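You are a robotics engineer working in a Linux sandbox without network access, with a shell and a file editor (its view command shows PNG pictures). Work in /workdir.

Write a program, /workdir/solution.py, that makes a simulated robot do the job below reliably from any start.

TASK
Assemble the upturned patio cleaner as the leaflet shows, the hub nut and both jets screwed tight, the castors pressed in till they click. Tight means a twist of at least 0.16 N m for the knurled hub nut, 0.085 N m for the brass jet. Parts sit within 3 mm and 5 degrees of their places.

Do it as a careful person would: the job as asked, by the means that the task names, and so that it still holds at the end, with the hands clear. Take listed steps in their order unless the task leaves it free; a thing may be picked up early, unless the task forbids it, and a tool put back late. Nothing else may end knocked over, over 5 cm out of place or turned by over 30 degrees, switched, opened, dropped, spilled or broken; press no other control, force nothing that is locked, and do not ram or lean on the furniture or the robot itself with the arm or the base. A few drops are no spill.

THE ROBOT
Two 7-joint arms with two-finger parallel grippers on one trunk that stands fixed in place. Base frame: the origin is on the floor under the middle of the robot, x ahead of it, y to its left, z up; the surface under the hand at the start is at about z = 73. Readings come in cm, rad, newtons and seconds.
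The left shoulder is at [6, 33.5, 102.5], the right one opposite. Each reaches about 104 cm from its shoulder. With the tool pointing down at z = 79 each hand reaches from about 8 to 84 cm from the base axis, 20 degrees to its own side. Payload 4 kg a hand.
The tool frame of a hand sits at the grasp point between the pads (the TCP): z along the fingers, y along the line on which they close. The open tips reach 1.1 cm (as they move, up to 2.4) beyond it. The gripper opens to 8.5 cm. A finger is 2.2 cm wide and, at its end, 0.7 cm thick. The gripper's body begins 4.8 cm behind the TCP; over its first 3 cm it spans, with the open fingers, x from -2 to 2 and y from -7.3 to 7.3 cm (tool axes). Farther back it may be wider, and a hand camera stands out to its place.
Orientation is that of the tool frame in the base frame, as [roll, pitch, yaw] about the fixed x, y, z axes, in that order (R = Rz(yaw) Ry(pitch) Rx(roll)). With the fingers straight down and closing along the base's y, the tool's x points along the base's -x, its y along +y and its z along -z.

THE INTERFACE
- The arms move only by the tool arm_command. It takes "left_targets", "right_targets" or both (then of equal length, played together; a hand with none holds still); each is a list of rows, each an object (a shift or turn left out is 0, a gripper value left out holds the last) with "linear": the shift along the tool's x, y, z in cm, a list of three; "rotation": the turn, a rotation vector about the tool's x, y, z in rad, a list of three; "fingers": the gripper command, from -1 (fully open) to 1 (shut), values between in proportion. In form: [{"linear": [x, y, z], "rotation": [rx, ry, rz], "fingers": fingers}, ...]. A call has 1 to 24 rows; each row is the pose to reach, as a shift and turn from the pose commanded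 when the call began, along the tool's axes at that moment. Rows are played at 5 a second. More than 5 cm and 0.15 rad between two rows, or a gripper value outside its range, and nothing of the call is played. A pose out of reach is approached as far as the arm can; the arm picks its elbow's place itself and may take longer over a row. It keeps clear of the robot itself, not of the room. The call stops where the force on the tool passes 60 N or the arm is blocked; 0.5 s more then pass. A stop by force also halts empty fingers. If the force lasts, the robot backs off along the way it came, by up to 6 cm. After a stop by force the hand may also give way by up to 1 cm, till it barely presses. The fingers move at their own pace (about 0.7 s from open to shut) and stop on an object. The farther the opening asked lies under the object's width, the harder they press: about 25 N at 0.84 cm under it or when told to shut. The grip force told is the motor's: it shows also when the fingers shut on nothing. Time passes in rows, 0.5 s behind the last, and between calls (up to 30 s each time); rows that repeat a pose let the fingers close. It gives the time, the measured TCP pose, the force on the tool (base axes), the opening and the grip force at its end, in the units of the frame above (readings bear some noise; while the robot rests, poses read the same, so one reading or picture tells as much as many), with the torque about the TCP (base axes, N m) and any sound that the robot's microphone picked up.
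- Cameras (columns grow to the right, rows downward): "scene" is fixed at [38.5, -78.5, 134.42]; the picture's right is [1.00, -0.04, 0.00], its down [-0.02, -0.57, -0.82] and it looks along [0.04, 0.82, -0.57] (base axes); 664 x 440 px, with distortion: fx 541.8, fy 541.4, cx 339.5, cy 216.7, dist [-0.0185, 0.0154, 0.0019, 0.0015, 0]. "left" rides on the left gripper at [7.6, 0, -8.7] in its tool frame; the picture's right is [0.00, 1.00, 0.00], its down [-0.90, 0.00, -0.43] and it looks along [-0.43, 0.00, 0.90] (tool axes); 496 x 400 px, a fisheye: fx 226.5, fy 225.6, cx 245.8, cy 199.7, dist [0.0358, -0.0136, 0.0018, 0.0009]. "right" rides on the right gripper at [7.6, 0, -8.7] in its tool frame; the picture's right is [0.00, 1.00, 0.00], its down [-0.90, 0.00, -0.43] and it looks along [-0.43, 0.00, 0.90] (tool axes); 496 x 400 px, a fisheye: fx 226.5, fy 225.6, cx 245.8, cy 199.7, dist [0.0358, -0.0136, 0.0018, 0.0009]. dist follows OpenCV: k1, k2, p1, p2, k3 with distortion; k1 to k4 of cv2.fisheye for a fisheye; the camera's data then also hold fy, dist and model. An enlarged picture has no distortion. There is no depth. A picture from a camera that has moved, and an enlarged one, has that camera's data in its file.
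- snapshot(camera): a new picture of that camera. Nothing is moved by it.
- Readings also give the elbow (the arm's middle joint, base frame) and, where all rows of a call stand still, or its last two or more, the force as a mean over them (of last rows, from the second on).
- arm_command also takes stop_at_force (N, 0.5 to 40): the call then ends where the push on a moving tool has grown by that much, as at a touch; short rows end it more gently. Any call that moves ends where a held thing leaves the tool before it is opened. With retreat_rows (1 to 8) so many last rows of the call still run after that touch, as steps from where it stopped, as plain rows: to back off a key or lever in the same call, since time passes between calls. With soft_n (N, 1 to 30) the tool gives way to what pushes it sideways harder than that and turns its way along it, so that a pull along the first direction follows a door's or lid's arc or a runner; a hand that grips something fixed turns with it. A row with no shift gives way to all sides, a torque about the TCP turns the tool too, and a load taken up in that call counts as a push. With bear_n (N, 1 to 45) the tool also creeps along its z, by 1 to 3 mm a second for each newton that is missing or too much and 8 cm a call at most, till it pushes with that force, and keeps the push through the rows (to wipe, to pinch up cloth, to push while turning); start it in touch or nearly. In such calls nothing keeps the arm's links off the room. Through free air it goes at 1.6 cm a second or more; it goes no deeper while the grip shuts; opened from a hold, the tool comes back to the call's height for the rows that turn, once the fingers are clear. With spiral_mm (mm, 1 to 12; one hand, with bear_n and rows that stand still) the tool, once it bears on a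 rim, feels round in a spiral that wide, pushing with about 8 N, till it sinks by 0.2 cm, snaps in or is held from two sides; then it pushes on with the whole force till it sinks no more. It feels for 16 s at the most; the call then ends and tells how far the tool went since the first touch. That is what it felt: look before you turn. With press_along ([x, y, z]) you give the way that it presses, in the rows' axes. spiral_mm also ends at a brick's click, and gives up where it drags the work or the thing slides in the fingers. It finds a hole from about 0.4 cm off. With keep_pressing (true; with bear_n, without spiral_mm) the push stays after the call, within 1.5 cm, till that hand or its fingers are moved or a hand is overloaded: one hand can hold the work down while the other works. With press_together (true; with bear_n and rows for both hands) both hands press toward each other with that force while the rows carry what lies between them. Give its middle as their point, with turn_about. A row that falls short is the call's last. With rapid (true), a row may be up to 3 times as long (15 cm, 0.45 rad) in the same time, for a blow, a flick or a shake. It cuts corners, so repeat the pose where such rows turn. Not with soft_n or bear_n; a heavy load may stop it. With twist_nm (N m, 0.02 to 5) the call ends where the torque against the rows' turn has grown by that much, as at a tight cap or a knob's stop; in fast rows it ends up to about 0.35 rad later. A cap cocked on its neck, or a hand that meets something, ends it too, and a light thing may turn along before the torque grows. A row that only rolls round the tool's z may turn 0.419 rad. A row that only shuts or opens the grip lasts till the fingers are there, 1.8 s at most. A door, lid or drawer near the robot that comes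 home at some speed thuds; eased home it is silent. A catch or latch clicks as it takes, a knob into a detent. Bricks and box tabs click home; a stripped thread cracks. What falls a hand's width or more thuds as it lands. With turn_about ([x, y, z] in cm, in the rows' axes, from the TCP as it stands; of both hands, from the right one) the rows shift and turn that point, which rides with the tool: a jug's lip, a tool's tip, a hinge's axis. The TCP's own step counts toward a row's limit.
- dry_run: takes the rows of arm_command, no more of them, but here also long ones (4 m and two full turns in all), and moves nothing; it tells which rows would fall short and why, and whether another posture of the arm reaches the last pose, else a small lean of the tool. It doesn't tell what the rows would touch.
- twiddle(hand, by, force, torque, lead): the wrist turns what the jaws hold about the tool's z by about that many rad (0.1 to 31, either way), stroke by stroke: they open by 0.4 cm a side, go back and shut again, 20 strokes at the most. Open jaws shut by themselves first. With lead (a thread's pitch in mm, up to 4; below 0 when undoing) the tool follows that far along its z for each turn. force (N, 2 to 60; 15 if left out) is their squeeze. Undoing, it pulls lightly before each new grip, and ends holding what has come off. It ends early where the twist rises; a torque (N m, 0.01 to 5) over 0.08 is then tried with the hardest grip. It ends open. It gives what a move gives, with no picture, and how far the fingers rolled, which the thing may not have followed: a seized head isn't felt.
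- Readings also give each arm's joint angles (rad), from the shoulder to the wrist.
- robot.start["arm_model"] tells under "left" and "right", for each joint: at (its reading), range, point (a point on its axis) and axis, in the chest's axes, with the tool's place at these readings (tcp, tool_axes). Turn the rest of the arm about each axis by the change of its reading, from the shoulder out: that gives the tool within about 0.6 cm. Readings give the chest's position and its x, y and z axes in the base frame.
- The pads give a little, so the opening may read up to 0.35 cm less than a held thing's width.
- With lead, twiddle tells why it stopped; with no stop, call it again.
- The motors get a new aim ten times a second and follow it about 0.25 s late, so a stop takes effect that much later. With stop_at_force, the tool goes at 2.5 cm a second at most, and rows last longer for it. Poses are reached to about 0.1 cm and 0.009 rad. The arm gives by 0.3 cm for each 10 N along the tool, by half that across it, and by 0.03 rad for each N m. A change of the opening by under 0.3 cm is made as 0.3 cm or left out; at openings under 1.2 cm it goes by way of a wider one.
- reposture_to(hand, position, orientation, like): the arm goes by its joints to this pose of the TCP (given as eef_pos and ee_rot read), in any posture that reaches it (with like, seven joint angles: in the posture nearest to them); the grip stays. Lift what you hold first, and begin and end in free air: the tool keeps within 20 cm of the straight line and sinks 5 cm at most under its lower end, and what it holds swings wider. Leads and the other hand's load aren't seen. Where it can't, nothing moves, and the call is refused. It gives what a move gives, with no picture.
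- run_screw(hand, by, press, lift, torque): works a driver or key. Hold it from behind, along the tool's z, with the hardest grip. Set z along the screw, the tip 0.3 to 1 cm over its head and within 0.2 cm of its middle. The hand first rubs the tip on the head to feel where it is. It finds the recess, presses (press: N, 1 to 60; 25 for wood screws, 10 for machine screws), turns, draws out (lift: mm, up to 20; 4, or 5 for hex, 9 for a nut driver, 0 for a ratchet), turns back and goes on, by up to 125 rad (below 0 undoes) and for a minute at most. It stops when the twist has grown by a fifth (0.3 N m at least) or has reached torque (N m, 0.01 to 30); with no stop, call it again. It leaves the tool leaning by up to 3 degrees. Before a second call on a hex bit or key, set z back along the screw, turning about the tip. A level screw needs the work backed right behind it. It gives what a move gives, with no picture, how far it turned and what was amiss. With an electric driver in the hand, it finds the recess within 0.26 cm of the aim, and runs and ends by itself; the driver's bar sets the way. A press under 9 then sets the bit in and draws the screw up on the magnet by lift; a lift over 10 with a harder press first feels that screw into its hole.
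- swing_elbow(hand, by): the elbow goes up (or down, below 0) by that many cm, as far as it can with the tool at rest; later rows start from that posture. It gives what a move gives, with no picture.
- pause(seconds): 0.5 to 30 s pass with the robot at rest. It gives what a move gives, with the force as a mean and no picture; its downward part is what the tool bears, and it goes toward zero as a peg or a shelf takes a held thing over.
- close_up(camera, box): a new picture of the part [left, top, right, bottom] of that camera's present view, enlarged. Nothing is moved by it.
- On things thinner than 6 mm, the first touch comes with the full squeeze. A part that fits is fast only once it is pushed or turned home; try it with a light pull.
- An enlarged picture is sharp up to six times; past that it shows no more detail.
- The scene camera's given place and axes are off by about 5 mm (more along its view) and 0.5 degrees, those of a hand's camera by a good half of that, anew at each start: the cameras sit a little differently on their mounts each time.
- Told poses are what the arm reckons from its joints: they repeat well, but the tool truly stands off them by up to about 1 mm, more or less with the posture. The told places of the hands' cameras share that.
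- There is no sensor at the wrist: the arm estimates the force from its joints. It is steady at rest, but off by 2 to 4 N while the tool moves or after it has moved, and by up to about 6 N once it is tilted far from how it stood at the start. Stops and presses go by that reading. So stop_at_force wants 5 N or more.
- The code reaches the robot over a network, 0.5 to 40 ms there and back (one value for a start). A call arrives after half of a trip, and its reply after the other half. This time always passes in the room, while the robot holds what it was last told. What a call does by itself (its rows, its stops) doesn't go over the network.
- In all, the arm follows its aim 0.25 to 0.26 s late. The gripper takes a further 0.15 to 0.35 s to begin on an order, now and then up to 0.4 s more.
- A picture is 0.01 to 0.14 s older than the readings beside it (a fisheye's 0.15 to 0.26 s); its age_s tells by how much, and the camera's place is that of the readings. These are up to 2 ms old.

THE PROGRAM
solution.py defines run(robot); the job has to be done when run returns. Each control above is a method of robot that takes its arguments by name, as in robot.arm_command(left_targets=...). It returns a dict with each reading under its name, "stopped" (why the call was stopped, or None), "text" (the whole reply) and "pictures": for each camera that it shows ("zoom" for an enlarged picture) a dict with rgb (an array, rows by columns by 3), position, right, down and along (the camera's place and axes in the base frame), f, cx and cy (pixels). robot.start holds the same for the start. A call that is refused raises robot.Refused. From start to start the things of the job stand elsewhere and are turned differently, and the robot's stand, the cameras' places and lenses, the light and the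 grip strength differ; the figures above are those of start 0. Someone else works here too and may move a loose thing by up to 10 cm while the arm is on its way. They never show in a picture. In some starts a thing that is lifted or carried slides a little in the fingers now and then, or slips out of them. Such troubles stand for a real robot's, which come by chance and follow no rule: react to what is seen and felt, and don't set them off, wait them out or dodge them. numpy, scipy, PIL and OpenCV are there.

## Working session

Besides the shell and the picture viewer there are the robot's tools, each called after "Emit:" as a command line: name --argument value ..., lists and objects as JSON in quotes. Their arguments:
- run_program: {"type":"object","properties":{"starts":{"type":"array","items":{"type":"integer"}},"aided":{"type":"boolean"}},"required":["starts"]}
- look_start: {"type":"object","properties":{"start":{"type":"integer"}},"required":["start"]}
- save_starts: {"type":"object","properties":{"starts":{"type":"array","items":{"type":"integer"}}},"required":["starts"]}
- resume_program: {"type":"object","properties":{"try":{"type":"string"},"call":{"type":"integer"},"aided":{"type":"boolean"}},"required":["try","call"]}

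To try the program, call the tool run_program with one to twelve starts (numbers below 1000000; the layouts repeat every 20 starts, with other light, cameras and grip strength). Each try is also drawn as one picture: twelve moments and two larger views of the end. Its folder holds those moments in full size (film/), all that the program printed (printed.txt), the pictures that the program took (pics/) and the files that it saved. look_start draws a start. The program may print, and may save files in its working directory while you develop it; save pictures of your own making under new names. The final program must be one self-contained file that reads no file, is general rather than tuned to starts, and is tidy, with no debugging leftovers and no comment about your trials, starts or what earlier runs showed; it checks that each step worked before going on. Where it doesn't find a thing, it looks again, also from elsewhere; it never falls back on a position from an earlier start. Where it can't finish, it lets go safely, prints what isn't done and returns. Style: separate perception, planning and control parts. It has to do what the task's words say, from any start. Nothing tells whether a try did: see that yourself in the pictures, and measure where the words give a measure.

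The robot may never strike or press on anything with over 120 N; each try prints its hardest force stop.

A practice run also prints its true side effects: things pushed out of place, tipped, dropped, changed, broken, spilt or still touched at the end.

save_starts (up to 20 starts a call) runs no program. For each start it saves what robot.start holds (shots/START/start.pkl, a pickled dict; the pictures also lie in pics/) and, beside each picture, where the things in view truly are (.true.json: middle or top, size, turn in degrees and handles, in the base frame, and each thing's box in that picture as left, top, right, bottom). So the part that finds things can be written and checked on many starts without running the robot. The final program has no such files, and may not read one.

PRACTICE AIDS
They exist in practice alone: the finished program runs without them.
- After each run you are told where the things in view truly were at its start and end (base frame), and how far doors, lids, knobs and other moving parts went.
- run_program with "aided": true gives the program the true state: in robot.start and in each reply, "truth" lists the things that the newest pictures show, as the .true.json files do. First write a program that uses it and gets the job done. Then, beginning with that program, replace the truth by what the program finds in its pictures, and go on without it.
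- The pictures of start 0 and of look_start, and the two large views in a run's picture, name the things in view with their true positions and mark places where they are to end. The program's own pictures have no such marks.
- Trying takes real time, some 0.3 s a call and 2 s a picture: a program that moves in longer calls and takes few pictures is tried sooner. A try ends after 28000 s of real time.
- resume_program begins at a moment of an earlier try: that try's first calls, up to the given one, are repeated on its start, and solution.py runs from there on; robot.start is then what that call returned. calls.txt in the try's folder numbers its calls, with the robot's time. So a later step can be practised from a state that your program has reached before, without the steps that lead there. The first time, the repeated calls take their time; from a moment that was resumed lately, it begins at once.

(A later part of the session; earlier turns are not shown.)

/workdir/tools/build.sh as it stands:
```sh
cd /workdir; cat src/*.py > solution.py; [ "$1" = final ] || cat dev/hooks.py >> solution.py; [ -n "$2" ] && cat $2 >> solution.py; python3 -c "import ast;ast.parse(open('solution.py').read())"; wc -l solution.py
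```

```bash
cd /workdir; cat src/i_task.py dev/hooks.py
```

```text
# ======================================================================================
# The job
# ======================================================================================

SURVEY_HEIGHT = 98.0
STATIONS = {"left": [(35, 31), (59, 31), (59, 11), (35, 11)], "right": [(35, -28), (59, -28), (59, -9), (35, -9)]}
SURVEY_SHIFTS = [(0, 0), (-3, 4), (-1, -4)]
SETBACKS_ALLOWED = 7


class Job:
    def __init__(self, robot):
        self.link = Link(robot)
        self.arms = [Arm(self.link, side) for side in STATIONS]
        self.bench = Bench()
        self.done = set()
        self.surveys = 0

    # Getting about

    def park(self, arm):
        if not arm.parked:
            self.cross(arm, pointing_down((32, arm.sign * 50, 104), math.pi))
            arm.parked = True

    def cross(self, arm, target):
        route = Planner(self.bench).route(arm, target)
        if route is None:
            raise Setback(f"the {arm.side} arm can't reach its pose", changed=False)
        arm.cross(*route, target)

    def lift(self, arm):
        """Rise until the hand and its load are above the deck and all on it."""
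        points = np.vstack([hand_points(round(arm.gap, 1)), arm.load_points()])
        arm.rise(TABLE + HOVER - apply(arm.pose, points)[:, 2].min())

    def travel(self, arm, target):
        """Go to a pose over the table, with the other arm out of the way."""
        for other in self.arms:
            if other is not arm:
                self.lift(other)
                self.park(other)
        if math.hypot(*difference(arm.pose, target)[:2]) < 1.5 and angle_between(arm.pose, target) < 0.2:
            arm.reach(target)
            return
        self.lift(arm)
        points = np.vstack([hand_points(round(arm.gap, 1)), arm.load_points()])
        spare = max(0.0, TABLE + HOVER - apply(target, points)[:, 2].min())
        self.cross(arm, raised(target, spare))
        if spare > 0.3:
            arm.reach(target)

    # Looking

    def survey(self):
        """Look over the whole table, each time from other places."""
        offset = SURVEY_SHIFTS[self.surveys % len(SURVEY_SHIFTS)]
        self.surveys += 1
        wide, close = [], []
        for arm in sorted(self.arms, key=lambda arm: arm.parked):
            for station in STATIONS[arm.side]:
                below = np.r_[np.add(station, offset), TABLE]
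                self.travel(arm, pointing_down((below[0] - EYE[0], below[1], SURVEY_HEIGHT), math.pi))
                arm.set_gap(OPEN)
                if arm.mount_match < 0.88:
                    arm.calibrate()
                wide.append(arm.look(below, 18.5))
                close += [arm.look(below + corner, 9.0) for corner in grid((-6.5, 6.5), (-5.5, 5.5), [0.0])]
        missing = [seat.kind for step in STEPS for seat in step if seat not in self.bench.fitted]
        if not self.bench.update(wide, close, {kind: missing.count(kind) for kind in missing}):
            raise Setback("the deck isn't to be seen")

    def look_at_part(self, arm, part):
        """Bring a loose part's pose up to date from where the hand is."""
        kind = part.kind
        view = arm.look(part.middle, kind.radius + 1.8)
        screens = [thing.screen for thing in self.bench.things if thing is not part and thing.away(part.middle) < 20]
        seen = settle(kind, part.pose, [view], screens, (0.2, 0.12, 0.07, 0.04, 0.025, 0.02))
        if seen.score < 0.55:
            tile = np.r_[part.middle[:2], self.bench.ground(part.middle)]
            seen = max([seen, *search(kind, [view], [tile], 1.5, screens)], key=lambda thing: thing.score)
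        if seen.score < 0.42:
            raise Setback(f"the {kind.name} isn't where it was seen")
        part.pose, part.score = seen.pose, seen.score

    def look_in_hand(self, arm):
        held = arm.held
        seen = find_held(held.kind, held.pose, arm.pose, arm.look(held.middle, min(held.kind.radius + 1.0, 6.0)))
        if seen.score < 0.35:
            raise Setback(f"the {held.kind.name} can't be made out in the fingers", changed=False)
        arm.load.grasp.tool = inverse(seen.pose) @ arm.pose

    def look_at_seat(self, arm, seat, screens, reach=0.7):
        """Bring the deck's pose up to date, as this arm sees it at a seat; gives the picture."""
        bench = self.bench
        view = arm.look(apply(bench.deck.pose, seat.place[:3, 3] + UP), 3.8)
        screens = [*screens, (Shape(BOWL), bench.deck.pose)]
        pose, score = find_near(bench.assembly(seat), bench.deck.pose, seat.place[:3, 3], view, screens, reach)
        if score < 0.35:
            raise Setback(f"the {seat.kind.name}'s seat isn't where it was seen")
        moved = apply(pose, seat.place[:3, 3]) - apply(bench.deck.pose, seat.place[:3, 3])
        bench.deck.pose = shift(*moved) @ bench.deck.pose
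        if not any(fitted.kind is BAR for fitted in bench.fitted):
            bench.vote_on_key(pose, view, screens)
        return view

    def inspect(self, arm, seat):
        """Look how the part stands on its seat, and note that; gives its pose in the seat's frame."""
        bench, kind = self.bench, seat.kind
        view = self.look_at_seat(arm, seat, [(kind.shape, bench.deck.pose @ bench.fitted[seat])], 0.3)
        screens = [(Shape(BOWL, *bench.assembly(seat).solids), bench.deck.pose)]
        home = bench.deck.pose @ seat.place
        stiffness = held_to((0.15, 0.15, 0.4), (0.05, 0.05, 0.3))
        stood = (bench.deck.pose @ bench.fitted[seat])[:3, :3]
        turns = yaws(4, math.pi / 3) if kind is JET else [np.eye(4)]
        guesses = []
        for yaw in turns:
            pose, offsets = frame(home[:3, 3], stood) @ yaw, np.outer(span(-0.1, seat.entry + 0.3, 0.05), UP)
            scores = scan(kind.shape, pose, [view], offsets, 0.05, screens)
            pose = refine(kind.shape, shift(*offsets[scores.argmax()]) @ pose, [view], stiffness,
                          (0.1, 0.06, 0.04, 0.025, 0.015), screens, 0.08)
            guesses.append(Thing(kind, pose, match(kind.shape, pose, [view], screens, 0.08)))
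        seen = max(guesses, key=lambda thing: thing.score)
        stance = inverse(home) @ seen.pose
        if seen.score < 0.35 or math.hypot(*stance[:2, 3]) > 0.3 or stance[2, 3] > seat.slack + 0.25 or lean(stance) > 0.15:
            del bench.fitted[seat]
            if seen.score >= 0.35:
                bench.loose.append(seen)
            raise Setback(f"the {kind.name} doesn't sit right", changed=seen.score < 0.35)
        bench.fitted[seat] = seat.place @ stance
        return stance

    # Handling

    def choose(self, seats):
        """A loose part for one of these seats, and the goals of its next move."""
        parts = [part for part in self.bench.loose if part.kind is seats[0].kind]
        if not parts:
            raise Setback(f"no {seats[0].kind.name} is to be seen")
        goals = seat_goals(self.bench.deck, seats)
        planners = [(Planner(self.bench, part, seats), part) for part in parts]
        options = [(planner.transfer(self.arms, part, goals), goals) for planner, part in planners]
        for planner, part in planners:
            if not any(move and move.cost < 4.5 for move, _ in options):
                stops = planner.stopovers(self.arms, part, goals)
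                options.append((stops and planner.transfer(self.arms, part, stops), stops))
        options = [(move, goals) for move, goals in options if move]
        if not options:
            raise Setback(f"there is no way to take the {seats[0].kind.name}")
        return min(options, key=lambda option: option[0].cost)

    def pick(self, move, goals, seats):
        """Close in on a part, looking on the way, and take it."""
        arm, part = move.arm, move.part
        heights = [HOVER, 3.0]
        for _ in range(6):
            aimed = part.pose @ move.grasp.tool
            self.travel(arm, raised(aimed, heights[0]))
            arm.set_gap(OPEN if heights.pop(0) == HOVER else move.grasp.width + move.grasp.spare)
            self.look_at_part(arm, part)
            move = Planner(self.bench, part, seats).transfer([arm], part, goals)
            if move is None:
                raise Setback(f"the {part.kind.name} lies otherwise than planned for", changed=False)
            tool = part.pose @ move.grasp.tool
            if distance(tool, aimed) > 1.5 or angle_between(tool, aimed) > 0.2:
                heights = [HOVER, 3.0]
            if not heights:
                break
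        else:
            raise Setback(f"the {part.kind.name} doesn't look the same twice")
        arm.set_gap(move.grasp.width + move.grasp.spare)
        arm.reach(raised(tool, 2.0))
        if arm.line(tool, 0.4, touch=7.0):
            if distance(arm.pose, tool) > 0.35:
                raise Setback(f"a finger met something at the {part.kind.name}")
            arm.line(raised(arm.pose, 0.15))
        grasp = dataclasses.replace(move.grasp, tool=inverse(part.pose) @ arm.pose)
        arm.set_gap(0.0)
        if not -0.45 < arm.gap - grasp.width < 0.3:
            raise Setback(f"the fingers missed the {part.kind.name}")
        grasp.tool = shift(*grasp.tool[:3, 1] * np.dot(
            part.kind.grips[0].place[:3, 3] - grasp.tool[:3, 3], grasp.tool[:3, 1])) @ grasp.tool
        self.bench.loose.remove(part)
        arm.load = Load(part.kind, grasp, part.pose)
        self.lift(arm)
        return arm

    def let_go(self, arm):
        """Open the fingers a little, and rise clear of the part."""
        arm.set_gap(arm.gap + 1.1)
        arm.rise(4.0)

    def lay_down(self, arm, goals):
        """Put the held part on the table, in one of these poses if it can be."""
        goal, cost = Planner(self.bench).placing(arm, arm.load.grasp, goals)
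        pose = goal.pose if np.isfinite(cost) else arm.load.origin
        self.travel(arm, raised(pose @ arm.load.grasp.tool, 2.0))
        arm.line(raised(pose @ arm.load.grasp.tool, -0.05), 0.2, touch=6.0)
        self.bench.loose.append(arm.held)
        self.let_go(arm)

    def aim(self, arm, seats):
        """Carry the held part to just over a seat, looking at both on the way; gives the goal."""
        def best_goal():
            goal, cost = Planner(self.bench, seats=seats).placing(arm, arm.load.grasp, seat_goals(self.bench.deck, seats))
            if not np.isfinite(cost):
                raise Setback(f"the {arm.load.kind.name} can't be fitted as it is held", changed=False)
            return goal

        goal, near = best_goal(), False
        for _ in range(6):
            seats = [goal.seat]
            aimed = goal.pose @ arm.load.grasp.tool
            self.travel(arm, raised(aimed, goal.seat.entry + 2.0 if near else TABLE + HOVER - goal.pose[2, 3]))
            self.look_in_hand(arm)
            self.look_at_seat(arm, goal.seat, [arm.held.screen], 0.3 if near else 0.8)
            goal = best_goal()
            tool = goal.pose @ arm.load.grasp.tool
            if near and distance(tool, aimed) < 0.4 and angle_between(tool, aimed) < 0.1:
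                return goal
            near = distance(tool, aimed) < 1.5 and angle_between(tool, aimed) < 0.2
        raise Setback(f"the {arm.load.kind.name} can't be lined up with its seat", changed=False)

    def insert(self, arm, seats):
        """Set the held part on one of the seats, as far as it goes without fastening, and let go."""
        goal = self.aim(arm, seats)
        seat, home = goal.seat, goal.pose @ arm.load.grasp.tool

        def height():
            return arm.pose[2, 3] - home[2, 3] - seat.slack

        arm.reach(raised(home, seat.entry + 0.35), 1.0)
        arm.line(raised(home, seat.slack - 0.15), 0.1 if seat.twist else 0.25, touch=6.0)
        if not seat.twist:
            for _ in range(3):
                if height() > 0.3:
                    arm.bear(9.0, 3, spiral=4.0)
            if height() > 0.3:
                raise Setback(f"the {seat.kind.name} doesn't go onto its seat", changed=False)
            if seat.kind is not CASTOR:
                arm.bear(15.0, 8)
        self.bench.fitted[seat] = inverse(self.bench.deck.pose) @ arm.held.pose
        self.let_go(arm)
        return seat

    def come_over(self, seat, tools, *gaps):
        """Bring a hand over a fitted part, above the cheapest of these tool poses; gives the arm and its index."""
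        planner = Planner(self.bench, seats=[seat])
        costs = np.array([planner.costs(arm, tools, *gaps) + arm.parked for arm in self.arms])
        if not np.isfinite(costs.min()):
            raise Setback(f"no hand can get at the {seat.kind.name}", changed=False)
        side, index = np.unravel_index(costs.argmin(), costs.shape)
        self.travel(self.arms[side], raised(tools[index], 5.0))
        return self.arms[side], index

    def screw(self, seat):
        """Screw a part down until its twist is reached."""
        kind, bench = seat.kind, self.bench
        width = kind.grips[0].width

        def tools():
            pose = bench.deck.pose @ bench.fitted[seat]
            height = (bench.deck.pose @ seat.place)[2, 3] + (0.95 if kind is JET else 0.4) + tip_depth(width)
            return [pointing_down((*apply(pose, kind.middle)[:2], height), heading(pose[:3, 0]) + index * math.pi / 3)
                    for index in range(6)]

        arm, _ = self.come_over(seat, tools(), width, width + 1.2)
        tight = False
        for _ in range(8):
            stance = self.inspect(arm, seat)
            if tight and stance[2, 3] < 0.22:
                return
            tool = min(tools(), key=lambda tool: angle_between(tool, arm.pose))
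            arm.set_gap(width + 1.2)
            arm.reach(raised(tool, 2.5))
            arm.reach(tool, 0.5, touch=8.0)
            tight = arm.twiddle(14.0, seat.twist) and arm.twiddle(1.0, seat.twist)
            arm.set_gap(width + 1.2)
            arm.reach(raised(frame(arm.pose[:3, 3], tool), 5.0))
        raise Setback(f"the {kind.name} doesn't screw down", changed=False)

    def swivel(self, seat):
        """Turn a castor that stands in its socket so that it trails as the leaflet shows."""
        bench, grip = self.bench, CASTOR.grips[0]
        wanted = seat.place @ turn(z=trailing_yaw(bench.deck))

        def tool(pose, side):
            pose = bench.deck.pose @ pose
            return pointing_down(apply(pose, WHEEL[:3, 3]) + (tip_depth(grip.width) - 0.5) * UP,
                                 heading(pose[:3, 0]) + side * QUARTER)

        for _ in range(3):
            angle = wrap(heading(wanted[:3, 0]) - heading(bench.fitted[seat][:3, 0]))
            if abs(angle) < 0.06:
                return
            planner = Planner(bench, seats=[seat])
            options = []
            for arm, side, sweep in itertools.product(self.arms, (1, -1), (angle, angle - math.copysign(2 * math.pi, angle))):
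                tools = [tool(bench.fitted[seat] @ turn(z=share * sweep), side) for share in np.linspace(0, 1, 9)]
                joints = arm.kinematics.solve(tools[:1])[0][0]
                if abs(joints[6] - sweep) < 2.85:
                    cost = planner.costs(arm, tools, grip.width, grip.width + 0.8).max()
                    options.append((cost + arm.parked + 0.2 * abs(sweep), arm, side, sweep))
            cost, arm, side, sweep = min(options, key=lambda option: option[0], default=(np.inf, None, 0, 0))
            if not np.isfinite(cost):
                return
            self.travel(arm, raised(tool(bench.fitted[seat], side), 5.0))
            self.inspect(arm, seat)
            sweep += wrap(heading(wanted[:3, 0]) - heading(bench.fitted[seat][:3, 0]) - sweep)
            arm.set_gap(grip.width + 0.9)
            arm.reach(tool(bench.fitted[seat], side), 0.6, touch=8.0)
            arm.set_gap(grip.width - 0.4)
            stem = apply(bench.deck.pose @ bench.fitted[seat], (0, 0, 2))
            for _ in range(3):
                arm.line(shift(*stem) @ turn(z=sweep / 3) @ shift(*-stem) @ arm.pose, touch=15.0, about=stem)
            bench.fitted[seat] = bench.fitted[seat] @ turn(z=sweep)
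            self.let_go(arm)
            self.inspect(arm, seat)

    def press(self, seat):
        """Press a castor's wheel with the shut fingers until it clicks."""
        def tool(yaw):
            top = apply(self.bench.deck.pose @ self.bench.fitted[seat], (-0.6, 0, WHEEL[2, 3] + 1.5))
            return pointing_down(top + tip_depth(0.0) * UP, yaw)

        angles = np.arange(12) * math.pi / 6
        arm, index = self.come_over(seat, [raised(tool(yaw), 0.2) for yaw in angles], 0.0)
        for force in (28.0, 36.0, 44.0):
            arm.set_gap(4.0)
            self.inspect(arm, seat)
            clicks = self.link.clicks
            arm.set_gap(0.0)
            arm.reach(raised(tool(angles[index]), 0.6), 1.0)
            arm.line(raised(tool(angles[index]), -0.3), 0.15, touch=6.0)
            arm.bear(force, 12)
            arm.reach(raised(tool(angles[index]), 5.0), touch=None)
            if self.link.clicks > clicks:
                arm.set_gap(4.0)
                self.inspect(arm, seat)
                return
        raise Setback("the castor doesn't click", changed=False)

    # The steps

    def advance(self, step):
        """Do the next piece of work on one of the leaflet's steps."""
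        started = [seat for seat in step if seat in self.bench.fitted and seat not in self.done]
        if not started:
            seats = [seat for seat in step if seat not in self.done]
            move, goals = self.choose(seats)
            arm = self.pick(move, goals, seats)
            if move.goal.seat is None:
                self.lay_down(arm, goals)
                return
            started = [self.insert(arm, seats)]
            self.inspect(arm, started[0])
        seat = started[0]
        if seat.twist:
            self.screw(seat)
        elif seat.kind is CASTOR:
            self.swivel(seat)
            self.press(seat)
        self.done.add(seat)
        print(f"Fitted: {seat.kind.name}")

    def free_hands(self):
        """Put down whatever is held, and raise both hands."""
        for arm in self.arms:
            if arm.load:
                self.lift(arm)
                kind = arm.load.kind
                spots = Planner(self.bench).free_spots(kind, arm.load.origin[:3, 3])
                goals = [Goal(shift(*spot) @ rest) for spot in spots[:3] for rest in kind.rests[::3]]
                self.lay_down(arm, goals or [Goal(arm.load.origin)])
            elif arm.pose[2, 3] < TABLE + HOVER and arm.gap > 0.5:
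                arm.set_gap(arm.gap + 0.6)
            self.lift(arm)

    def work(self):
        """Take the steps in their order, recovering from setbacks while there is hope."""
        stale, upset = True, False
        for step in STEPS:
            setbacks = 0
            for _ in range(8 * len(step) + SETBACKS_ALLOWED):
                if self.done.issuperset(step) or setbacks > SETBACKS_ALLOWED:
                    break
                try:
                    if upset:
                        self.free_hands()
                    if stale:
                        self.survey()
                    stale = upset = False
                    self.advance(step)
                except Setback as setback:
                    print(f"Setback: {setback}")
                    setbacks, upset, stale = setbacks + 1, True, stale or setback.changed
            if not self.done.issuperset(step):
                return

    def finish(self):
        """Leave the hands empty and clear, and tell what isn't done."""
        for tidy in (self.free_hands, *(functools.partial(self.park, arm) for arm in self.arms)):
            try:
                tidy()
            except Setback as setback:
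                print(f"Setback: {setback}")
        missing = [seat.kind.name for step in STEPS for seat in step if seat not in self.done]
        print(f"Not done: {', '.join(missing)}" if missing else "The patio cleaner is assembled.")


def run(robot):
    job = Job(robot)
    try:
        job.work()
    finally:
        job.finish()


# ---- development hooks ----
import time as _time, pickle as _pickle, builtins as _b, os as _os
np.set_printoptions(suppress=True, precision=2, linewidth=200)
_J = {}
_log = open('log.txt', 'w')
def _say(*a):
    j = _J.get('job'); _b.print(f"[{_J.get('n',0)} {j.link.readings['clock'] if j else 0:.0f}s c{_time.process_time()-_J.setdefault('t0',_time.process_time()):.0f}]", *a, file=_log, flush=True)
def print(*a):
    _say('***', *a)
    if 'Fitted' not in a[0]: _b.print(f"[{_J.get('n',0)}]", *a)
def _wrap(owner, name, after):
    f = getattr(owner, name) if owner is not None else globals()[name]
    def g(*a, **k):
        r = f(*a, **k); after(r, *a, **k); return r
    if owner is None: globals()[name] = g
    else: setattr(owner, name, g)
def _draw(tag, view, shape, pose, screens=()):
    im = np.ascontiguousarray(view.rgb[:, :, ::-1]).copy()
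    p, _ = visible_edges(shape, pose, view, 0.1, screens)
    for u in view.project(apply(pose, p)) if len(p) else (): cv2.circle(im, (int(round(u[0])), int(round(u[1]))), 1, (0, 255, 255), -1)
    cv2.putText(im, f"{_J.get('n',0)} {tag}", (3, 14), 0, .5, (255, 0, 255), 1)
    cv2.imwrite(f"v{_J.get('n',0):04d}_{tag.split()[0]}.jpg", im, [1, 80])
def _init(r, job, robot): _J['job'] = job
_wrap(Job, '__init__', _init)
def _call(r, link, control, **k):
    _J['n'] = _J.get('n', 0) + 1
    if 'truth' in r:
        for t in r['truth']: _J.setdefault('truth', {})[t['name'], _J['n'] if False else 0] = t
    extra = [l for l in r['text'].split('\n') if not l.startswith(('left_', 'right_', 'clock', 'chest')) and 'joints allow' not in l and l.strip()]
    side = k.get('hand') or ('left' if 'left_targets' in k else 'right')
    if control == 'twiddle' or 'bear_n' in k or (control != 'close_up' and (r.get('stopped') or any('heard' in l for l in extra))):
        _say('  ', control, {a: b for a, b in k.items() if a in ('bear_n', 'spiral_mm', 'stop_at_force', 'by')}, r[side + '_eef_pos'], 'F', r[side + '_wrist_force'], 'gap', r[side + '_finger_gap'], ' | '.join(extra)[:330])
_wrap(Link, 'call', _call)
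def _update(r, b, wide, close, wanted):
    _say('survey', r, 'votes', round(b.key_votes, 2), [f"{t.kind.name} {t.middle[0]:.1f},{t.middle[1]:.1f},{t.middle[2]:.1f} {math.degrees(heading(t.pose[:3,0])):.0f} s{t.score:.2f}" for t in b.things if t.score != 1])
    _pickle.dump(dict(things=[(t.kind.name, t.pose, t.score) for t in b.things], clutter=b.clutter.astype(np.float16), mounts={a.side: a.mount for a in _J['job'].arms}), open(f"bench{_J['n']}.pkl", 'wb'))
_wrap(Bench, 'update', _update)
_wrap(Arm, 'calibrate', lambda r, a: _say('mount', a.side, difference(a.mount, np.eye(4))[:3], round(a.mount_match, 2)))
def _tilt(T): return f"tilt {math.degrees(math.acos(-T[2,2])):.0f}{'u' if T[2,0]>0 else 'd'} camyaw {math.degrees(heading(T[:3,0])):.0f}"
def _choose(r, job, seats):
    m = r[0]; _say('CHOOSE', m.part.kind.name, m.part.middle, m.arm.side, f'cost {m.cost:.2f} grasp {m.grasp.cost:.2f} spare {m.grasp.spare}', 'pick', _tilt(m.part.pose @ m.grasp.tool), 'place', _tilt(m.goal.pose @ m.grasp.tool), m.goal.pose[:3, 3], 'seat' if m.goal.seat else 'STOPOVER')
_wrap(Job, 'choose', _choose)
_last = {}
def _look(r, arm, *a, **k): _last['view'] = r
_wrap(Arm, 'look', _look)
_lap = Job.look_at_part
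def _look_at_part(job, arm, part):
    before = part.pose.copy()
    try: _lap(job, arm, part)
    finally:
        _say(' part', part.kind.name, f's{part.score:.2f}', difference(part.pose @ shift(*part.kind.middle), before @ shift(*part.kind.middle))); _draw('part ' + part.kind.name, _last['view'], part.kind.shape, part.pose)
Job.look_at_part = _look_at_part
def _held(r, kind, expected, tool, view):
    d = difference(inverse(tool) @ r.pose @ shift(*kind.middle), inverse(tool) @ expected @ shift(*kind.middle))
    _say(' held', f's{r.score:.2f}', d, 'gap', [a.gap for a in _J['job'].arms if a.load]); _draw(f'held {r.score:.2f}', view, kind.shape, r.pose)
_wrap(None, 'find_held', _held)
def _near(r, shape, expected, pivot, view, screens, reach):
    _say(' seat', f's{r[1]:.2f}', difference(r[0] @ shift(*pivot), expected @ shift(*pivot)), f'deckz {r[0][2,3]:.2f}'); _draw(f'seat {r[1]:.2f}', view, shape, r[0], screens)
_wrap(None, 'find_near', _near)
_ins = Job.inspect
def _inspect(job, arm, seat):
    n = len(job.bench.loose)
    try: return _ins(job, arm, seat)
    finally:
        b = job.bench; pose = b.deck.pose @ b.fitted[seat] if seat in b.fitted else b.loose[-1].pose if len(b.loose) > n else None
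        if pose is not None:
            st = inverse(b.deck.pose @ seat.place) @ pose; sc = [(Shape(BOWL, *b.assembly(seat).solids), b.deck.pose)]
            _say(' stance', seat.kind.name, st[:3, 3], f'lean {lean(st):.3f} yaw {math.degrees(heading(st[:3,0])):.0f} s{match(seat.kind.shape, pose, [_last["view"]], sc, .08):.2f}'); _draw('stance', _last['view'], seat.kind.shape, pose, sc)
Job.inspect = _inspect
_lg = Job.let_go
def _let_go(job, arm):
    if arm.load:
        for seat, p in job.bench.fitted.items():
            if seat not in job.done: _say(' release', (inverse(seat.place) @ p)[:3, 3], 'F', arm.reading('wrist_force'))
    _lg(job, arm)
Job.let_go = _let_go
```

```bash
cd /workdir; sh tools/build.sh; cat tools/last.sh; cat tools/dv.py; ls runs | tail -3
```

```text
1909 solution.py
ls -d /workdir/runs/* | tail -${1:-1}
import pickle,glob,sys,time
def load(*names):
    g={}
    for n in names: exec(compile(open(glob.glob(f'/workdir/src/{n}_*.py')[0]).read(),n,'exec'),g)
    return g
import numpy as np,cv2
def overlay(G,view,items,up=1,col=(0,255,255),sp=0.08):
    im=np.ascontiguousarray(np.clip(view.rgb,0,255).astype(np.uint8)[:,:,::-1])
    if up!=1: im=cv2.resize(im,None,fx=up,fy=up,interpolation=cv2.INTER_CUBIC)
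    for it in items:
        sh,pose=it[:2]
        p,t=G['visible_edges'](sh,pose,view,sp,it[2] if len(it)>2 else ())
        for u in (view.project(G['apply'](pose,p))+.5)*up-.5: cv2.circle(im,(int(round(u[0])),int(round(u[1]))),0 if up<2 else 1,col,-1)
    return im
def sheet(ims,cols,out='/tmp/m.png',s=1.,labels=None):
    h=max(i.shape[0] for i in ims);w=max(i.shape[1] for i in ims);o=[]
    for k,i in enumerate(ims):
        z=np.zeros((h,w,3),np.uint8);z[:i.shape[0],:i.shape[1]]=i
        if s!=1: z=cv2.resize(z,None,fx=s,fy=s,interpolation=cv2.INTER_AREA)
        if labels: cv2.putText(z,str(labels[k]),(3,14),0,.45,(0,255,255))
        o.append(z)
    while len(o)%cols:o.append(o[0]*0)
    cv2.imwrite(out,np.vstack([np.hstack(o[i:i+cols]) for i in range(0,len(o),cols)]))
014_start7
014_start8
014_start9
```

Emit:
run_program --starts '[0]'

```text
start 0: the program ran to its end; ended at 1080 s after 452 calls; force stops 0; side effects: none; picture: runs/015_start0/film.png
truly, at the start (base frame, cm): patio cleaner deck middle [41.2, 3.1, 75.9], turned 98.0 degrees; ball bearing middle [60.4, 9.0, 73.6], turned 40.0 degrees; seal collar middle [34.2, 20.8, 73.4], turned 63.0 degrees; spray bar middle [47.0, 21.3, 73.6], turned -2.0 degrees; knurled hub nut middle [38.1, 27.3, 73.7], turned -142.0 degrees; castor middle [30.7, -19.6, 74.0], turned -117.0 degrees; castor middle [62.2, -30.5, 74.0], turned 167.0 degrees; castor middle [59.3, -17.4, 74.1], turned 159.0 degrees; castor middle [42.2, -26.0, 74.0], turned 144.0 degrees; brass jet middle [60.4, -10.6, 73.8], turned 171.0 degrees; brass jet middle [60.0, -2.6, 73.8], turned 112.0 degrees; grease tin middle [53.5, 32.3, 73.8], turned -75.0 degrees; cup seal middle [49.8, -33.8, 73.4],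 turned -90.0 degrees; hollow dowel middle [56.5, -34.0, 73.6], turned -90.0 degrees; cup seal middle [42.9, -34.1, 73.4], turned -90.0 degrees; brown mailer right inner wall middle [38.7, 33.7, 73.1], turned to -0.0 degrees (shut 90.0, open 0.0)
truly, at the end (base frame, cm): patio cleaner deck middle [41.4, 2.7, 75.9], turned 96.0 degrees; ball bearing middle [41.4, 2.7, 74.8], turned 44.0 degrees; seal collar middle [41.4, 2.7, 75.9], turned 50.0 degrees; spray bar middle [41.4, 2.7, 76.9], turned -85.0 degrees; knurled hub nut middle [41.4, 2.7, 78.3], turned -156.0 degrees; castor middle [30.7, -19.6, 74.0], turned -117.0 degrees; castor middle [62.2, -30.5, 74.0], turned 167.0 degrees; castor middle [59.3, -17.4, 74.1], turned 159.0 degrees; castor middle [52.4, -6.6, 76.9], turned -80.0 degrees; brass jet middle [42.1, -5.0, 77.9], turned -44.0 degrees; brass jet middle [40.7, 10.5, 77.9], turned -160.0 degrees; alloy pump head middle [36.0, -57.0, 75.5], turned -90.0 degrees; brown mailer front wall middle [31.3, 51.5, 73.1], turned to 0.0 degrees (shut 90.0, open 0.0); brown mailer middle [38.7, 51.5, 73.1], turned -90.0 degrees; brown mailer right front ear middle [31.4, 41.0, 73.1], turned to -0.0 degrees (shut 90.0, open 0.0); seal retainer middle [36.5, -40.2, 73.5], turned -90.0 degrees
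truly, parts that move: brown mailer right inner wall turns from 90 (shut) to 0 (open) degrees: -0 at the start, -0 to -0 on the way, -0 at the end; brown mailer right wall top turns from 90 (shut) to 0 (open) degrees: -0 at the start, -0 to -0 on the way, -0 at the end; brown mailer right outer wall turns from 90 (shut) to 0 (open) degrees: -0 at the start, -0 to -0 on the way, -0 at the end; brown mailer right front ear turns from 90 (shut) to 0 (open) degrees: -0 at the start, -0 to -0 on the way, -0 at the end; brown mailer right lid wing turns from 90 (shut) to 0 (open) degrees: 0 at the start, 0 to 0 on the way, 0 at the end; brown mailer right back ear turns from 90 (shut) to 0 (open) degrees: 0 at the start, 0 to 0 on the way, 0 at the end; brown mailer front wall turns from 90 (shut) to 0 (open) degrees: 0 at the start, 0 to 0 on the way, 0 at the end; brown mailer left front ear turns from 90 (shut) to 0 (open) degrees: -0 at the start, -0 to -0 on the way, -0 at the end
[387] Setback: the right hand fell short
[396] Setback: the right hand fell short
[405] Setback: the right hand fell short
[414] Setback: the right hand fell short
[423] Setback: the right hand fell short
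[432] Setback: the right hand fell short
[441] Setback: the right hand fell short
[450] Setback: the right hand fell short
[452] Not done: castor, castor, castor, castor
```

```bash
cd /workdir; cut -c1-260 runs/015_start0/log.txt | head -150
```

```text
[6 16s c-0] mount left [-0.14  0.07  0.42] 0.97
[38 37s c1] mount right [ 0.07 -0.43 -0.62] 0.96
[64 48s c9]  seat s0.65 [-0.07 -0.13 -0.12 -0.   -0.   -0.  ] deckz 72.93
[64 48s c9]  seat s0.71 [ 0.02  0.12 -0.01 -0.   -0.01 -0.  ] deckz 73.03
[64 48s c9]  seat s0.71 [-0.07 -0.02  0.01 -0.01 -0.   -0.  ] deckz 73.05
[64 48s c73] survey True votes 0.05 ['deck 41.3,3.2,75.9 98 s0.70', 'castor rack 47.1,-17.9,74.1 -180 s0.93', 'ball bearing 60.4,9.0,73.6 2 s0.85', 'blue collar 34.2,20.7,73.4 1 s0.73', 'spray bar 47.1,21.5,73.6 178 s0.57', 'hub nut 38.1,27.2,73.7 0 s0.86', 'b
[64 48s c73] CHOOSE ball bearing [60.41  8.99 73.61] right cost 1.76 grasp 1.44 spare 1.4 pick tilt 1u camyaw -13 place tilt 1d camyaw 8 [41.23  3.22 74.25] seat
[68 84s c73]  part ball bearing s0.93 [ 0.12  0.07 -0.01  0.    0.    0.1 ]
[72 90s c74]  part ball bearing s0.91 [-0.05 -0.04 -0.02  0.   -0.    0.12]
[80 102s c74]  held s0.96 [-0.13 -0.02  0.14  0.   -0.02  0.  ] gap [3.19]
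[81 102s c75]  seat s0.88 [-0.    0.03 -0.07  0.   -0.01  0.  ] deckz 72.97
[84 105s c75]  held s0.96 [ 0.02 -0.   -0.04  0.   -0.    0.  ] gap [3.19]
[85 105s c75]  seat s0.89 [-0.01 -0.02 -0.01  0.   -0.01  0.  ] deckz 72.96
[87 110s c75]    arm_command {'stop_at_force': 6.0} [41.37, 3.2, 80.16] F [-0.6, -0.5, 0.2] gap 3.19 stopped in row 10 (right hand): the force on the tool changed by as much as was asked; the commanded pose now lies on the row's line, as far along as the tool 
[88 129s c75]    arm_command {'bear_n': 9.0, 'spiral_mm': 4.0} [41.35, 3.25, 77.07] F [-2.5, 4.9, 5.9] gap 3.16 the right tool went since the first touch: [0.04, 0.06, -0.07]
[89 131s c75]    arm_command {'bear_n': 15.0} [41.36, 3.26, 77.05] F [-3.6, 1.9, 15.3] gap 3.16 
[89 131s c75]  release [ 0.07 -0.02 -0.18] F [-3.6, 1.9, 15.3]
[93 135s c75]  seat s0.89 [ 0.04  0.1   0.01  0.   -0.01  0.  ] deckz 72.97
[93 135s c76]  stance ball bearing [-0.01 -0.04 -0.03] lean 0.011 yaw -74 s0.93
[93 135s c76] *** Fitted: ball bearing
[93 135s c76] CHOOSE blue collar [34.2  20.71 73.38] right cost 1.45 grasp 1.13 spare 1.4 pick tilt 0u camyaw 1 place tilt 1d camyaw -7 [41.27  3.34 75.45] seat
[98 142s c76]  part blue collar s0.97 [ 0.06  0.15 -0.    0.    0.   -0.  ]
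[102 148s c77]  part blue collar s0.92 [-0.01 -0.01 -0.02  0.   -0.    0.06]
[109 158s c77]  held s0.91 [-0.09 -0.07  0.14  0.01 -0.02  0.  ] gap [2.79]
[110 158s c78]  seat s0.91 [ 0.02  0.03 -0.04  0.   -0.01  0.  ] deckz 72.93
[113 161s c78]  held s0.92 [ 0.02  0.   -0.02 -0.   -0.   -0.  ] gap [2.79]
[114 161s c78]  seat s0.91 [ 0.02 -0.03  0.02  0.   -0.    0.  ] deckz 72.95
[116 165s c78]    arm_command {'stop_at_force': 6.0} [41.4, 3.33, 79.81] F [-0.1, 1.4, 0.5] gap 2.79 stopped in row 10 (right hand): the force on the tool changed by as much as was asked; the commanded pose now lies on the row's line, as far along as the tool 
[117 168s c78]    arm_command {'bear_n': 9.0, 'spiral_mm': 4.0} [41.31, 3.29, 78.08] F [-1.2, 1.0, 0.5] gap 2.79 the right tool went since the first touch: [-0.06, -0.03, -0.64] | stopped in row 3 (right hand): it sank and bears again, or is held from two side
[118 170s c78]    arm_command {'bear_n': 15.0} [41.31, 3.32, 78.07] F [-4.4, -2.9, 15.7] gap 2.79 
[118 170s c78]  release [ 0.03  0.08 -0.11] F [-4.4, -2.9, 15.7]
[122 175s c78]  seat s0.85 [-0.02  0.02  0.01  0.   -0.    0.  ] deckz 72.96
[122 175s c78]  stance blue collar [ 0.02 -0.01 -0.02] lean 0.008 yaw -106 s0.90
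[122 175s c78] *** Fitted: blue collar
[122 175s c79] CHOOSE spray bar [47.06 21.52 73.61] right cost 1.60 grasp 1.19 spare 1.4 pick tilt 0u camyaw -2 place tilt 1u camyaw -82 [41.3   3.36 76.24] seat
[128 183s c79]  part spray bar s0.68 [ 0.03 -0.13 -0.03 -0.   -0.02 -0.  ]
[132 189s c79]  part spray bar s0.67 [-0.04 -0.   -0.03 -0.   -0.   -0.  ]
[141 203s c80]  held s0.71 [ 0.05 -0.04  0.04  0.   -0.01  0.  ] gap [2.39]
[142 203s c80]  seat s0.84 [ 0.08 -0.07 -0.   -0.   -0.    0.  ] deckz 72.95
[145 206s c80]  held s0.70 [-0.17 -0.01  0.23 -0.   -0.02  0.  ] gap [2.39]
[146 206s c81]  seat s0.84 [ 0.   -0.01  0.01 -0.   -0.    0.  ] deckz 72.96
[149 214s c81]    arm_command {'bear_n': 15.0} [41.3, 3.25, 79.02] F [-5.9, -0.6, 13.3] gap 2.39 
[149 214s c81]  release [ 0.07  0.05 -0.19] F [-5.9, -0.6, 13.3]
[153 218s c81]  seat s0.79 [ 0.01 -0.   -0.03  0.   -0.01 -0.  ] deckz 72.93
[153 218s c81]  stance spray bar [-0.03 -0.04 -0.03] lean 0.033 yaw 1 s0.84
[153 218s c81] *** Fitted: spray bar
[153 218s c82] CHOOSE hub nut [38.13 27.19 73.74] right cost 1.34 grasp 0.92 spare 1.4 pick tilt 0d camyaw -75 place tilt 1d camyaw -82 [41.4   3.27 77.43] seat
[159 227s c82]  part hub nut s0.83 [ 0.14  0.03 -0.   -0.   -0.   -0.  ]
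[163 234s c82]  part hub nut s0.82 [-0.06 -0.04 -0.01 -0.   -0.   -0.08]
[171 245s c83]  held s0.81 [-0.09 -0.03  0.1   0.   -0.01  0.  ] gap [2.79]
[172 245s c83]  seat s0.82 [ 0.01 -0.   -0.01 -0.   -0.01  0.  ] deckz 72.93
[175 248s c83]  held s0.82 [-0.01 -0.01 -0.01 -0.    0.   -0.  ] gap [2.79]
[176 248s c83]  seat s0.79 [-0.01  0.01  0.   -0.   -0.01 -0.  ] deckz 72.93
[178 253s c83]  release [ 0.01 -0.02  0.78] F [-2.2, 1.0, 3.7]
[182 256s c84]  seat s0.81 [ 0.04 -0.02  0.04 -0.   -0.01  0.  ] deckz 72.97
[182 256s c84]  stance hub nut [0.01 0.02 0.74] lean 0.014 yaw -118 s0.81
[185 259s c84]  seat s0.81 [ 0.   -0.02  0.   -0.   -0.01  0.  ] deckz 72.97
[185 259s c84]  stance hub nut [0.01 0.02 0.74] lean 0.017 yaw -115 s0.82
[188 324s c84]    twiddle {'by': 14.0} [41.42, 3.13, 79.85] F [0.2, 0.6, -0.1] gap 4.19 fingers rolled: 13.963 | strokes: 5
[192 329s c85]  seat s0.79 [ 0.09 -0.11 -0.02 -0.   -0.01 -0.  ] deckz 72.95
[192 329s c85]  stance hub nut [0.02 0.02 0.45] lean 0.017 yaw -118 s0.82
[195 395s c85]    twiddle {'by': 14.0} [41.45, 3.14, 79.9] F [0.0, 2.0, 0.4] gap 4.19 fingers rolled: 13.963 | strokes: 5
[199 400s c85]  seat s0.81 [ 0.03 -0.03  0.   -0.   -0.01 -0.  ] deckz 72.95
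[199 400s c85]  stance hub nut [0.01 0.02 0.17] lean 0.018 yaw -121 s0.81
[202 457s c85]    twiddle {'by': 14.0} [41.52, 3.11, 80.02] F [-1.3, 2.0, 0.4] gap 4.19 fingers rolled: 9.529 | strokes: 5 | stopped: the twist at the wrist rose to the torque asked for
[203 469s c85]    twiddle {'by': 1.0} [41.54, 3.1, 80.01] F [-2.2, 1.6, 0.2] gap 4.25 fingers rolled: 0.017 | strokes: 2 | stopped: the twist at the wrist rose to the torque asked for
[207 474s c85]  seat s0.82 [ 0.05 -0.06 -0.01 -0.   -0.01 -0.  ] deckz 72.95
[207 474s c85]  stance hub nut [-0.02  0.03  0.03] lean 0.022 yaw -122 s0.80
[207 474s c85] *** Fitted: hub nut
[207 474s c86] CHOOSE brass jet [ 60.5  -10.42  73.8 ] left cost 2.30 grasp 1.33 spare 1.4 pick tilt 55u camyaw -99 place tilt 35d camyaw -127 [40.5  10.77 76.81] seat
[215 492s c86]  part brass jet s0.70 [-0.08 -0.13  0.    0.   -0.    0.  ]
[219 498s c87]  part brass jet s0.80 [-0.02  0.01 -0.    0.    0.    0.  ]
[226 516s c87]  held s0.81 [ 0.03  0.01  0.02  0.   -0.01  0.01] gap [1.83]
[227 516s c87]  seat s0.86 [-0.22 -0.02  0.02 -0.   -0.   -0.01] deckz 72.96
[230 519s c88]  held s0.82 [ 0.03 -0.   -0.04  0.   -0.    0.  ] gap [1.83]
[231 519s c88]  seat s0.81 [ 0.03  0.03  0.04 -0.    0.   -0.01] deckz 72.99
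[233 524s c88]  release [0.06 0.01 0.39] F [0.4, 2.1, 1.9]
[237 527s c88]  seat s0.79 [-0.02  0.15 -0.04  0.    0.   -0.01] deckz 72.96
[237 527s c88]  stance brass jet [0.09 0.04 0.32] lean 0.018 yaw 100 s0.76
[243 537s c89]  seat s0.75 [-0.04  0.05  0.03 -0.    0.   -0.01] deckz 72.99
[243 537s c89]  stance brass jet [0.08 0.08 0.34] lean 0.029 yaw 100 s0.84
[246 591s c89]    twiddle {'by': 14.0} [42.59, -4.57, 80.57] F [0.1, -0.5, 0.0] gap 2.51 fingers rolled: 13.998 | strokes: 5
[250 596s c89]  seat s0.69 [-0.07  0.05  0.03 -0.    0.   -0.02] deckz 73.02
[250 596s c89]  stance brass jet [ 0.1   0.09 -0.01] lean 0.034 yaw 137 s0.82
[253 638s c89]    twiddle {'by': 14.0} [42.22, -5.19, 80.02] F [0.0, 0.0, -0.1] gap 2.48 fingers rolled: 4.276 | strokes: 4 | stopped: the twist at the wrist rose to the torque asked for
[254 650s c89]    twiddle {'by': 1.0} [42.12, -5.21, 80.07] F [0.0, -0.4, 0.3] gap 2.51 fingers rolled: 0.035 | strokes: 2 | stopped: the twist at the wrist rose to the torque asked for
[258 657s c90]  seat s0.65 [-0.26 -0.37  0.02  0.   -0.   -0.04] deckz 73.04
[258 657s c90]  stance brass jet [ 0.    0.03 -0.11] lean 0.037 yaw -142 s0.80
[258 657s c90] *** Fitted: brass jet
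[258 657s c91] CHOOSE brass jet [60.07 -2.46 73.8 ] left cost 2.88 grasp 0.06 spare 1.4 pick tilt 0u camyaw -158 place tilt 0u camyaw 90 [60.   -1.02 73.8 ] STOPOVER
[265 668s c92]  part brass jet s0.74 [-0.1  -0.06 -0.   -0.    0.   -0.01]
[268 680s c92]  part brass jet s0.85 [ 0.02 -0.04 -0.   -0.    0.   -0.  ]
[272 686s c93]  part brass jet s0.83 [ 0.01 -0.02 -0.01 -0.   -0.    0.  ]
[281 709s c93] CHOOSE brass jet [60.   -1.99 73.81] right cost 2.32 grasp 1.33 spare 1.4 pick tilt 55u camyaw 90 place tilt 35d camyaw -37 [39.93 10.67 76.9 ] seat
[290 724s c93]  part brass jet s0.71 [-0.08 -0.04  0.    0.   -0.    0.  ]
[294 730s c94]  part brass jet s0.80 [-0.   -0.03  0.   -0.   -0.   -0.  ]
[301 749s c94]  held s0.78 [ 0.06 -0.03  0.04  0.   -0.01  0.  ] gap [1.83]
[302 749s c94]  seat s0.77 [ 0.87  0.15  0.01  0.    0.   -0.02] deckz 73.04
[305 753s c94]  held s0.75 [ 0.   -0.03 -0.03 -0.   -0.    0.  ] gap [1.83]
[306 753s c95]  seat s0.71 [-0.02  0.02  0.01  0.    0.   -0.03] deckz 73.05
[308 757s c95]  release [-0.06  0.03  0.28] F [-2.0, -0.9, 0.2]
[312 761s c95]  seat s0.75 [ 0.11 -0.13 -0.05 -0.    0.   -0.03] deckz 73.02
[312 761s c95]  stance brass jet [0.01 0.1  0.36] lean 0.016 yaw 162 s0.79
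[318 772s c96]  seat s0.67 [-0.22  0.13  0.05 -0.   -0.   -0.05] deckz 73.10
[318 772s c96]  stance brass jet [-0.04  0.04  0.35] lean 0.025 yaw 163 s0.90
[321 836s c96]    twiddle {'by': 14.0} [40.52, 10.64, 80.18] F [-0.7, 0.6, -0.7] gap 2.48 fingers rolled: 13.998 | strokes: 6
[325 841s c96]  seat s0.70 [-0.11 -0.06 -0.04  0.    0.   -0.03] deckz 73.00
[325 841s c96]  stance brass jet [-0.06  0.06  0.03] lean 0.016 yaw 142 s0.89
[328 873s c96]    twiddle {'by': 14.0} [40.6, 10.58, 80.21] F [-2.7, -0.3, -0.4] gap 2.48 fingers rolled: 4.625 | strokes: 4 | stopped: the twist at the wrist rose to the torque asked for
[329 885s c96]    twiddle {'by': 1.0} [40.76, 10.61, 80.26] F [-1.3, 1.0, -0.4] gap 2.51 fingers rolled: 0.035 | strokes: 2 | stopped: the twist at the wrist rose to the torque asked for
[333 889s c96]  seat s0.49 [ 0.2  -0.28 -0.05  0.    0.    0.  ] deckz 72.95
[333 889s c97]  stance brass jet [ 0.16 -0.16 -0.2 ] lean 0.009 yaw -140 s0.88
[333 889s c97] *** Fitted: brass jet
[333 889s c98] CHOOSE castor [ 42.26 -25.96  73.91] right cost 2.44 grasp 1.47 spare 1.4 pick tilt 35d camyaw 50 place tilt 58u camyaw 112 [53.02 -5.63 73.75] seat
[337 895s c98]  part castor s0.82 [-0.18 -0.06 -0.07  0.01  0.01 -0.  ]
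[341 902s c98]  part castor s0.76 [-0.03 -0.06 -0.04 -0.    0.    0.  ]
[351 920s c99]  held s0.78 [-0.05 -0.07 -0.04 -0.01  0.    0.01] gap [3.01]
[352 920s c99]  seat s0.70 [-0.9  -0.5   0.01  0.    0.   -0.02] deckz 72.99
[355 924s c99]  held s0.77 [ 0.02 -0.01 -0.   -0.   -0.   -0.  ] gap [3.01]
[356 924s c99]  seat s0.62 [-0.03  0.03 -0.    0.   -0.    0.  ] deckz 72.99
[358 928s c99]  release [ 0.06 -0.01  0.14] F [-2.4, 2.9, 1.7]
[362 932s c99]  seat s0.37 [ 0.08 -0.07  0.    0.    0.    0.  ] deckz 72.99
[362 932s c100]  stance castor [0.07 0.01 0.13] lean 0.012 yaw -74 s0.77
[369 943s c100]  seat s0.58 [ 0.06 -0.    0.01 -0.    0.   -0.01] deckz 72.99
[369 943s c100]  stance castor [-0.01  0.04  0.13] lean 0.006 yaw -74 s0.79
[379 957s c101]  seat s0.78 [ 0.01 -0.03  0.04 -0.    0.   -0.02] deckz 73.04
[379 957s c101]  stance castor [-0.02  0.03  0.11] lean 0.007 yaw -0 s0.79
[382 960s c101]  seat s0.76 [-0.02 -0.02  0.02 -0.    0.   -0.02] deckz 73.06
[382 960s c101]  stance castor [-0.02  0.01  0.03] lean 0.005 yaw -0 s0.75
[385 967s c101]    arm_command {'stop_at_force': 6.0} [52.36, -6.86, 82.21] F [-1.2, 0.7, 1.0] gap 0.0 stopped in row 8 (right hand): the force on the tool changed by as much as was asked; the commanded pose now lies on the row's line, as far along as the tool
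[386 970s c101]    arm_command {'bear_n': 28.0} [52.44, -6.78, 82.07] F [-7.6, -4.5, 27.6] gap 0.0 heard: snap
[387 971s c101] *** Setback: the right hand fell short
[391 975s c101]  seat s0.74 [-0.01  0.06  0.01 -0.    0.   -0.02] deckz 73.07
[391 975s c102]  stance castor [-0.02 -0.03 -0.1 ] lean 0.005 yaw 0 s0.75
[394 982s c102]    arm_command {'stop_at_force': 6.0} [52.42, -6.75, 82.1] F [-1.1, 0.7, -0.2] gap 0.0 stopped in row 7 (right hand): the force on the tool changed by as much as was asked; the commanded pose now lies on the row's line, as far along as the tool
[395 985s c102]    arm_command {'bear_n': 28.0} [52.45, -6.71, 82.06] F [-8.2, -4.8, 28.8] gap 0.0 
[396 986s c102] *** Setback: the right hand fell short
[400 990s c102]  seat s0.76 [ 0.04  0.02  0.01 -0.    0.   -0.02] deckz 73.09
[400 990s c102]  stance castor [-0.01 -0.03 -0.12] lean 0.006 yaw 0 s0.74
[403 996s c102]    arm_command {'stop_at_force': 6.0} [52.43, -6.73, 82.09] F [-0.2, 1.6, 1.8] gap 0.0 stopped in row 7 (right hand): the force on the tool changed by as much as was asked; the commanded pose now lies on the row's line, as far along as the tool
[404 999s c102]    arm_command {'bear_n': 28.0} [52.45, -6.7, 82.06] F [-6.6, -3.4, 27.5] gap 0.0 
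[405 1001s c102] *** Setback: the right hand fell short
[409 1005s c102]  seat s0.74 [ 0.02  0.02  0.02 -0.    0.   -0.02] deckz 73.10
[409 1005s c102]  stance castor [-0.01 -0.03 -0.11] lean 0.006 yaw 1 s0.76
[412 1011s c102]    arm_command {'stop_at_force': 6.0} [52.41, -6.7, 82.09] F [-2.3, -0.3, 1.6] gap 0.0 stopped in row 8 (right hand): the force on the tool changed by as much as was asked; the commanded pose now lies on the row's line, as far along as the too
[413 1014s c102]    arm_command {'bear_n': 28.0} [52.43, -6.67, 82.06] F [-8.8, -5.5, 27.1] gap 0.0 
[414 1015s c102] *** Setback: the right hand fell short
[418 1019s c103]  seat s0.73 [ 0.    0.    0.02  0.    0.   -0.02] deckz 73.13
[418 1019s c103]  stance castor [-0.01 -0.05 -0.15] lean 0.006 yaw 1 s0.75
[421 1026s c103]    arm_command {'stop_at_force': 6.0} [52.47, -6.63, 82.1] F [-1.1, 2.2, 0.9] gap 0.0 stopped in row 6 (right hand): the force on the tool changed by as much as was asked; the commanded pose now lies on the row's line, as far along as the tool
```

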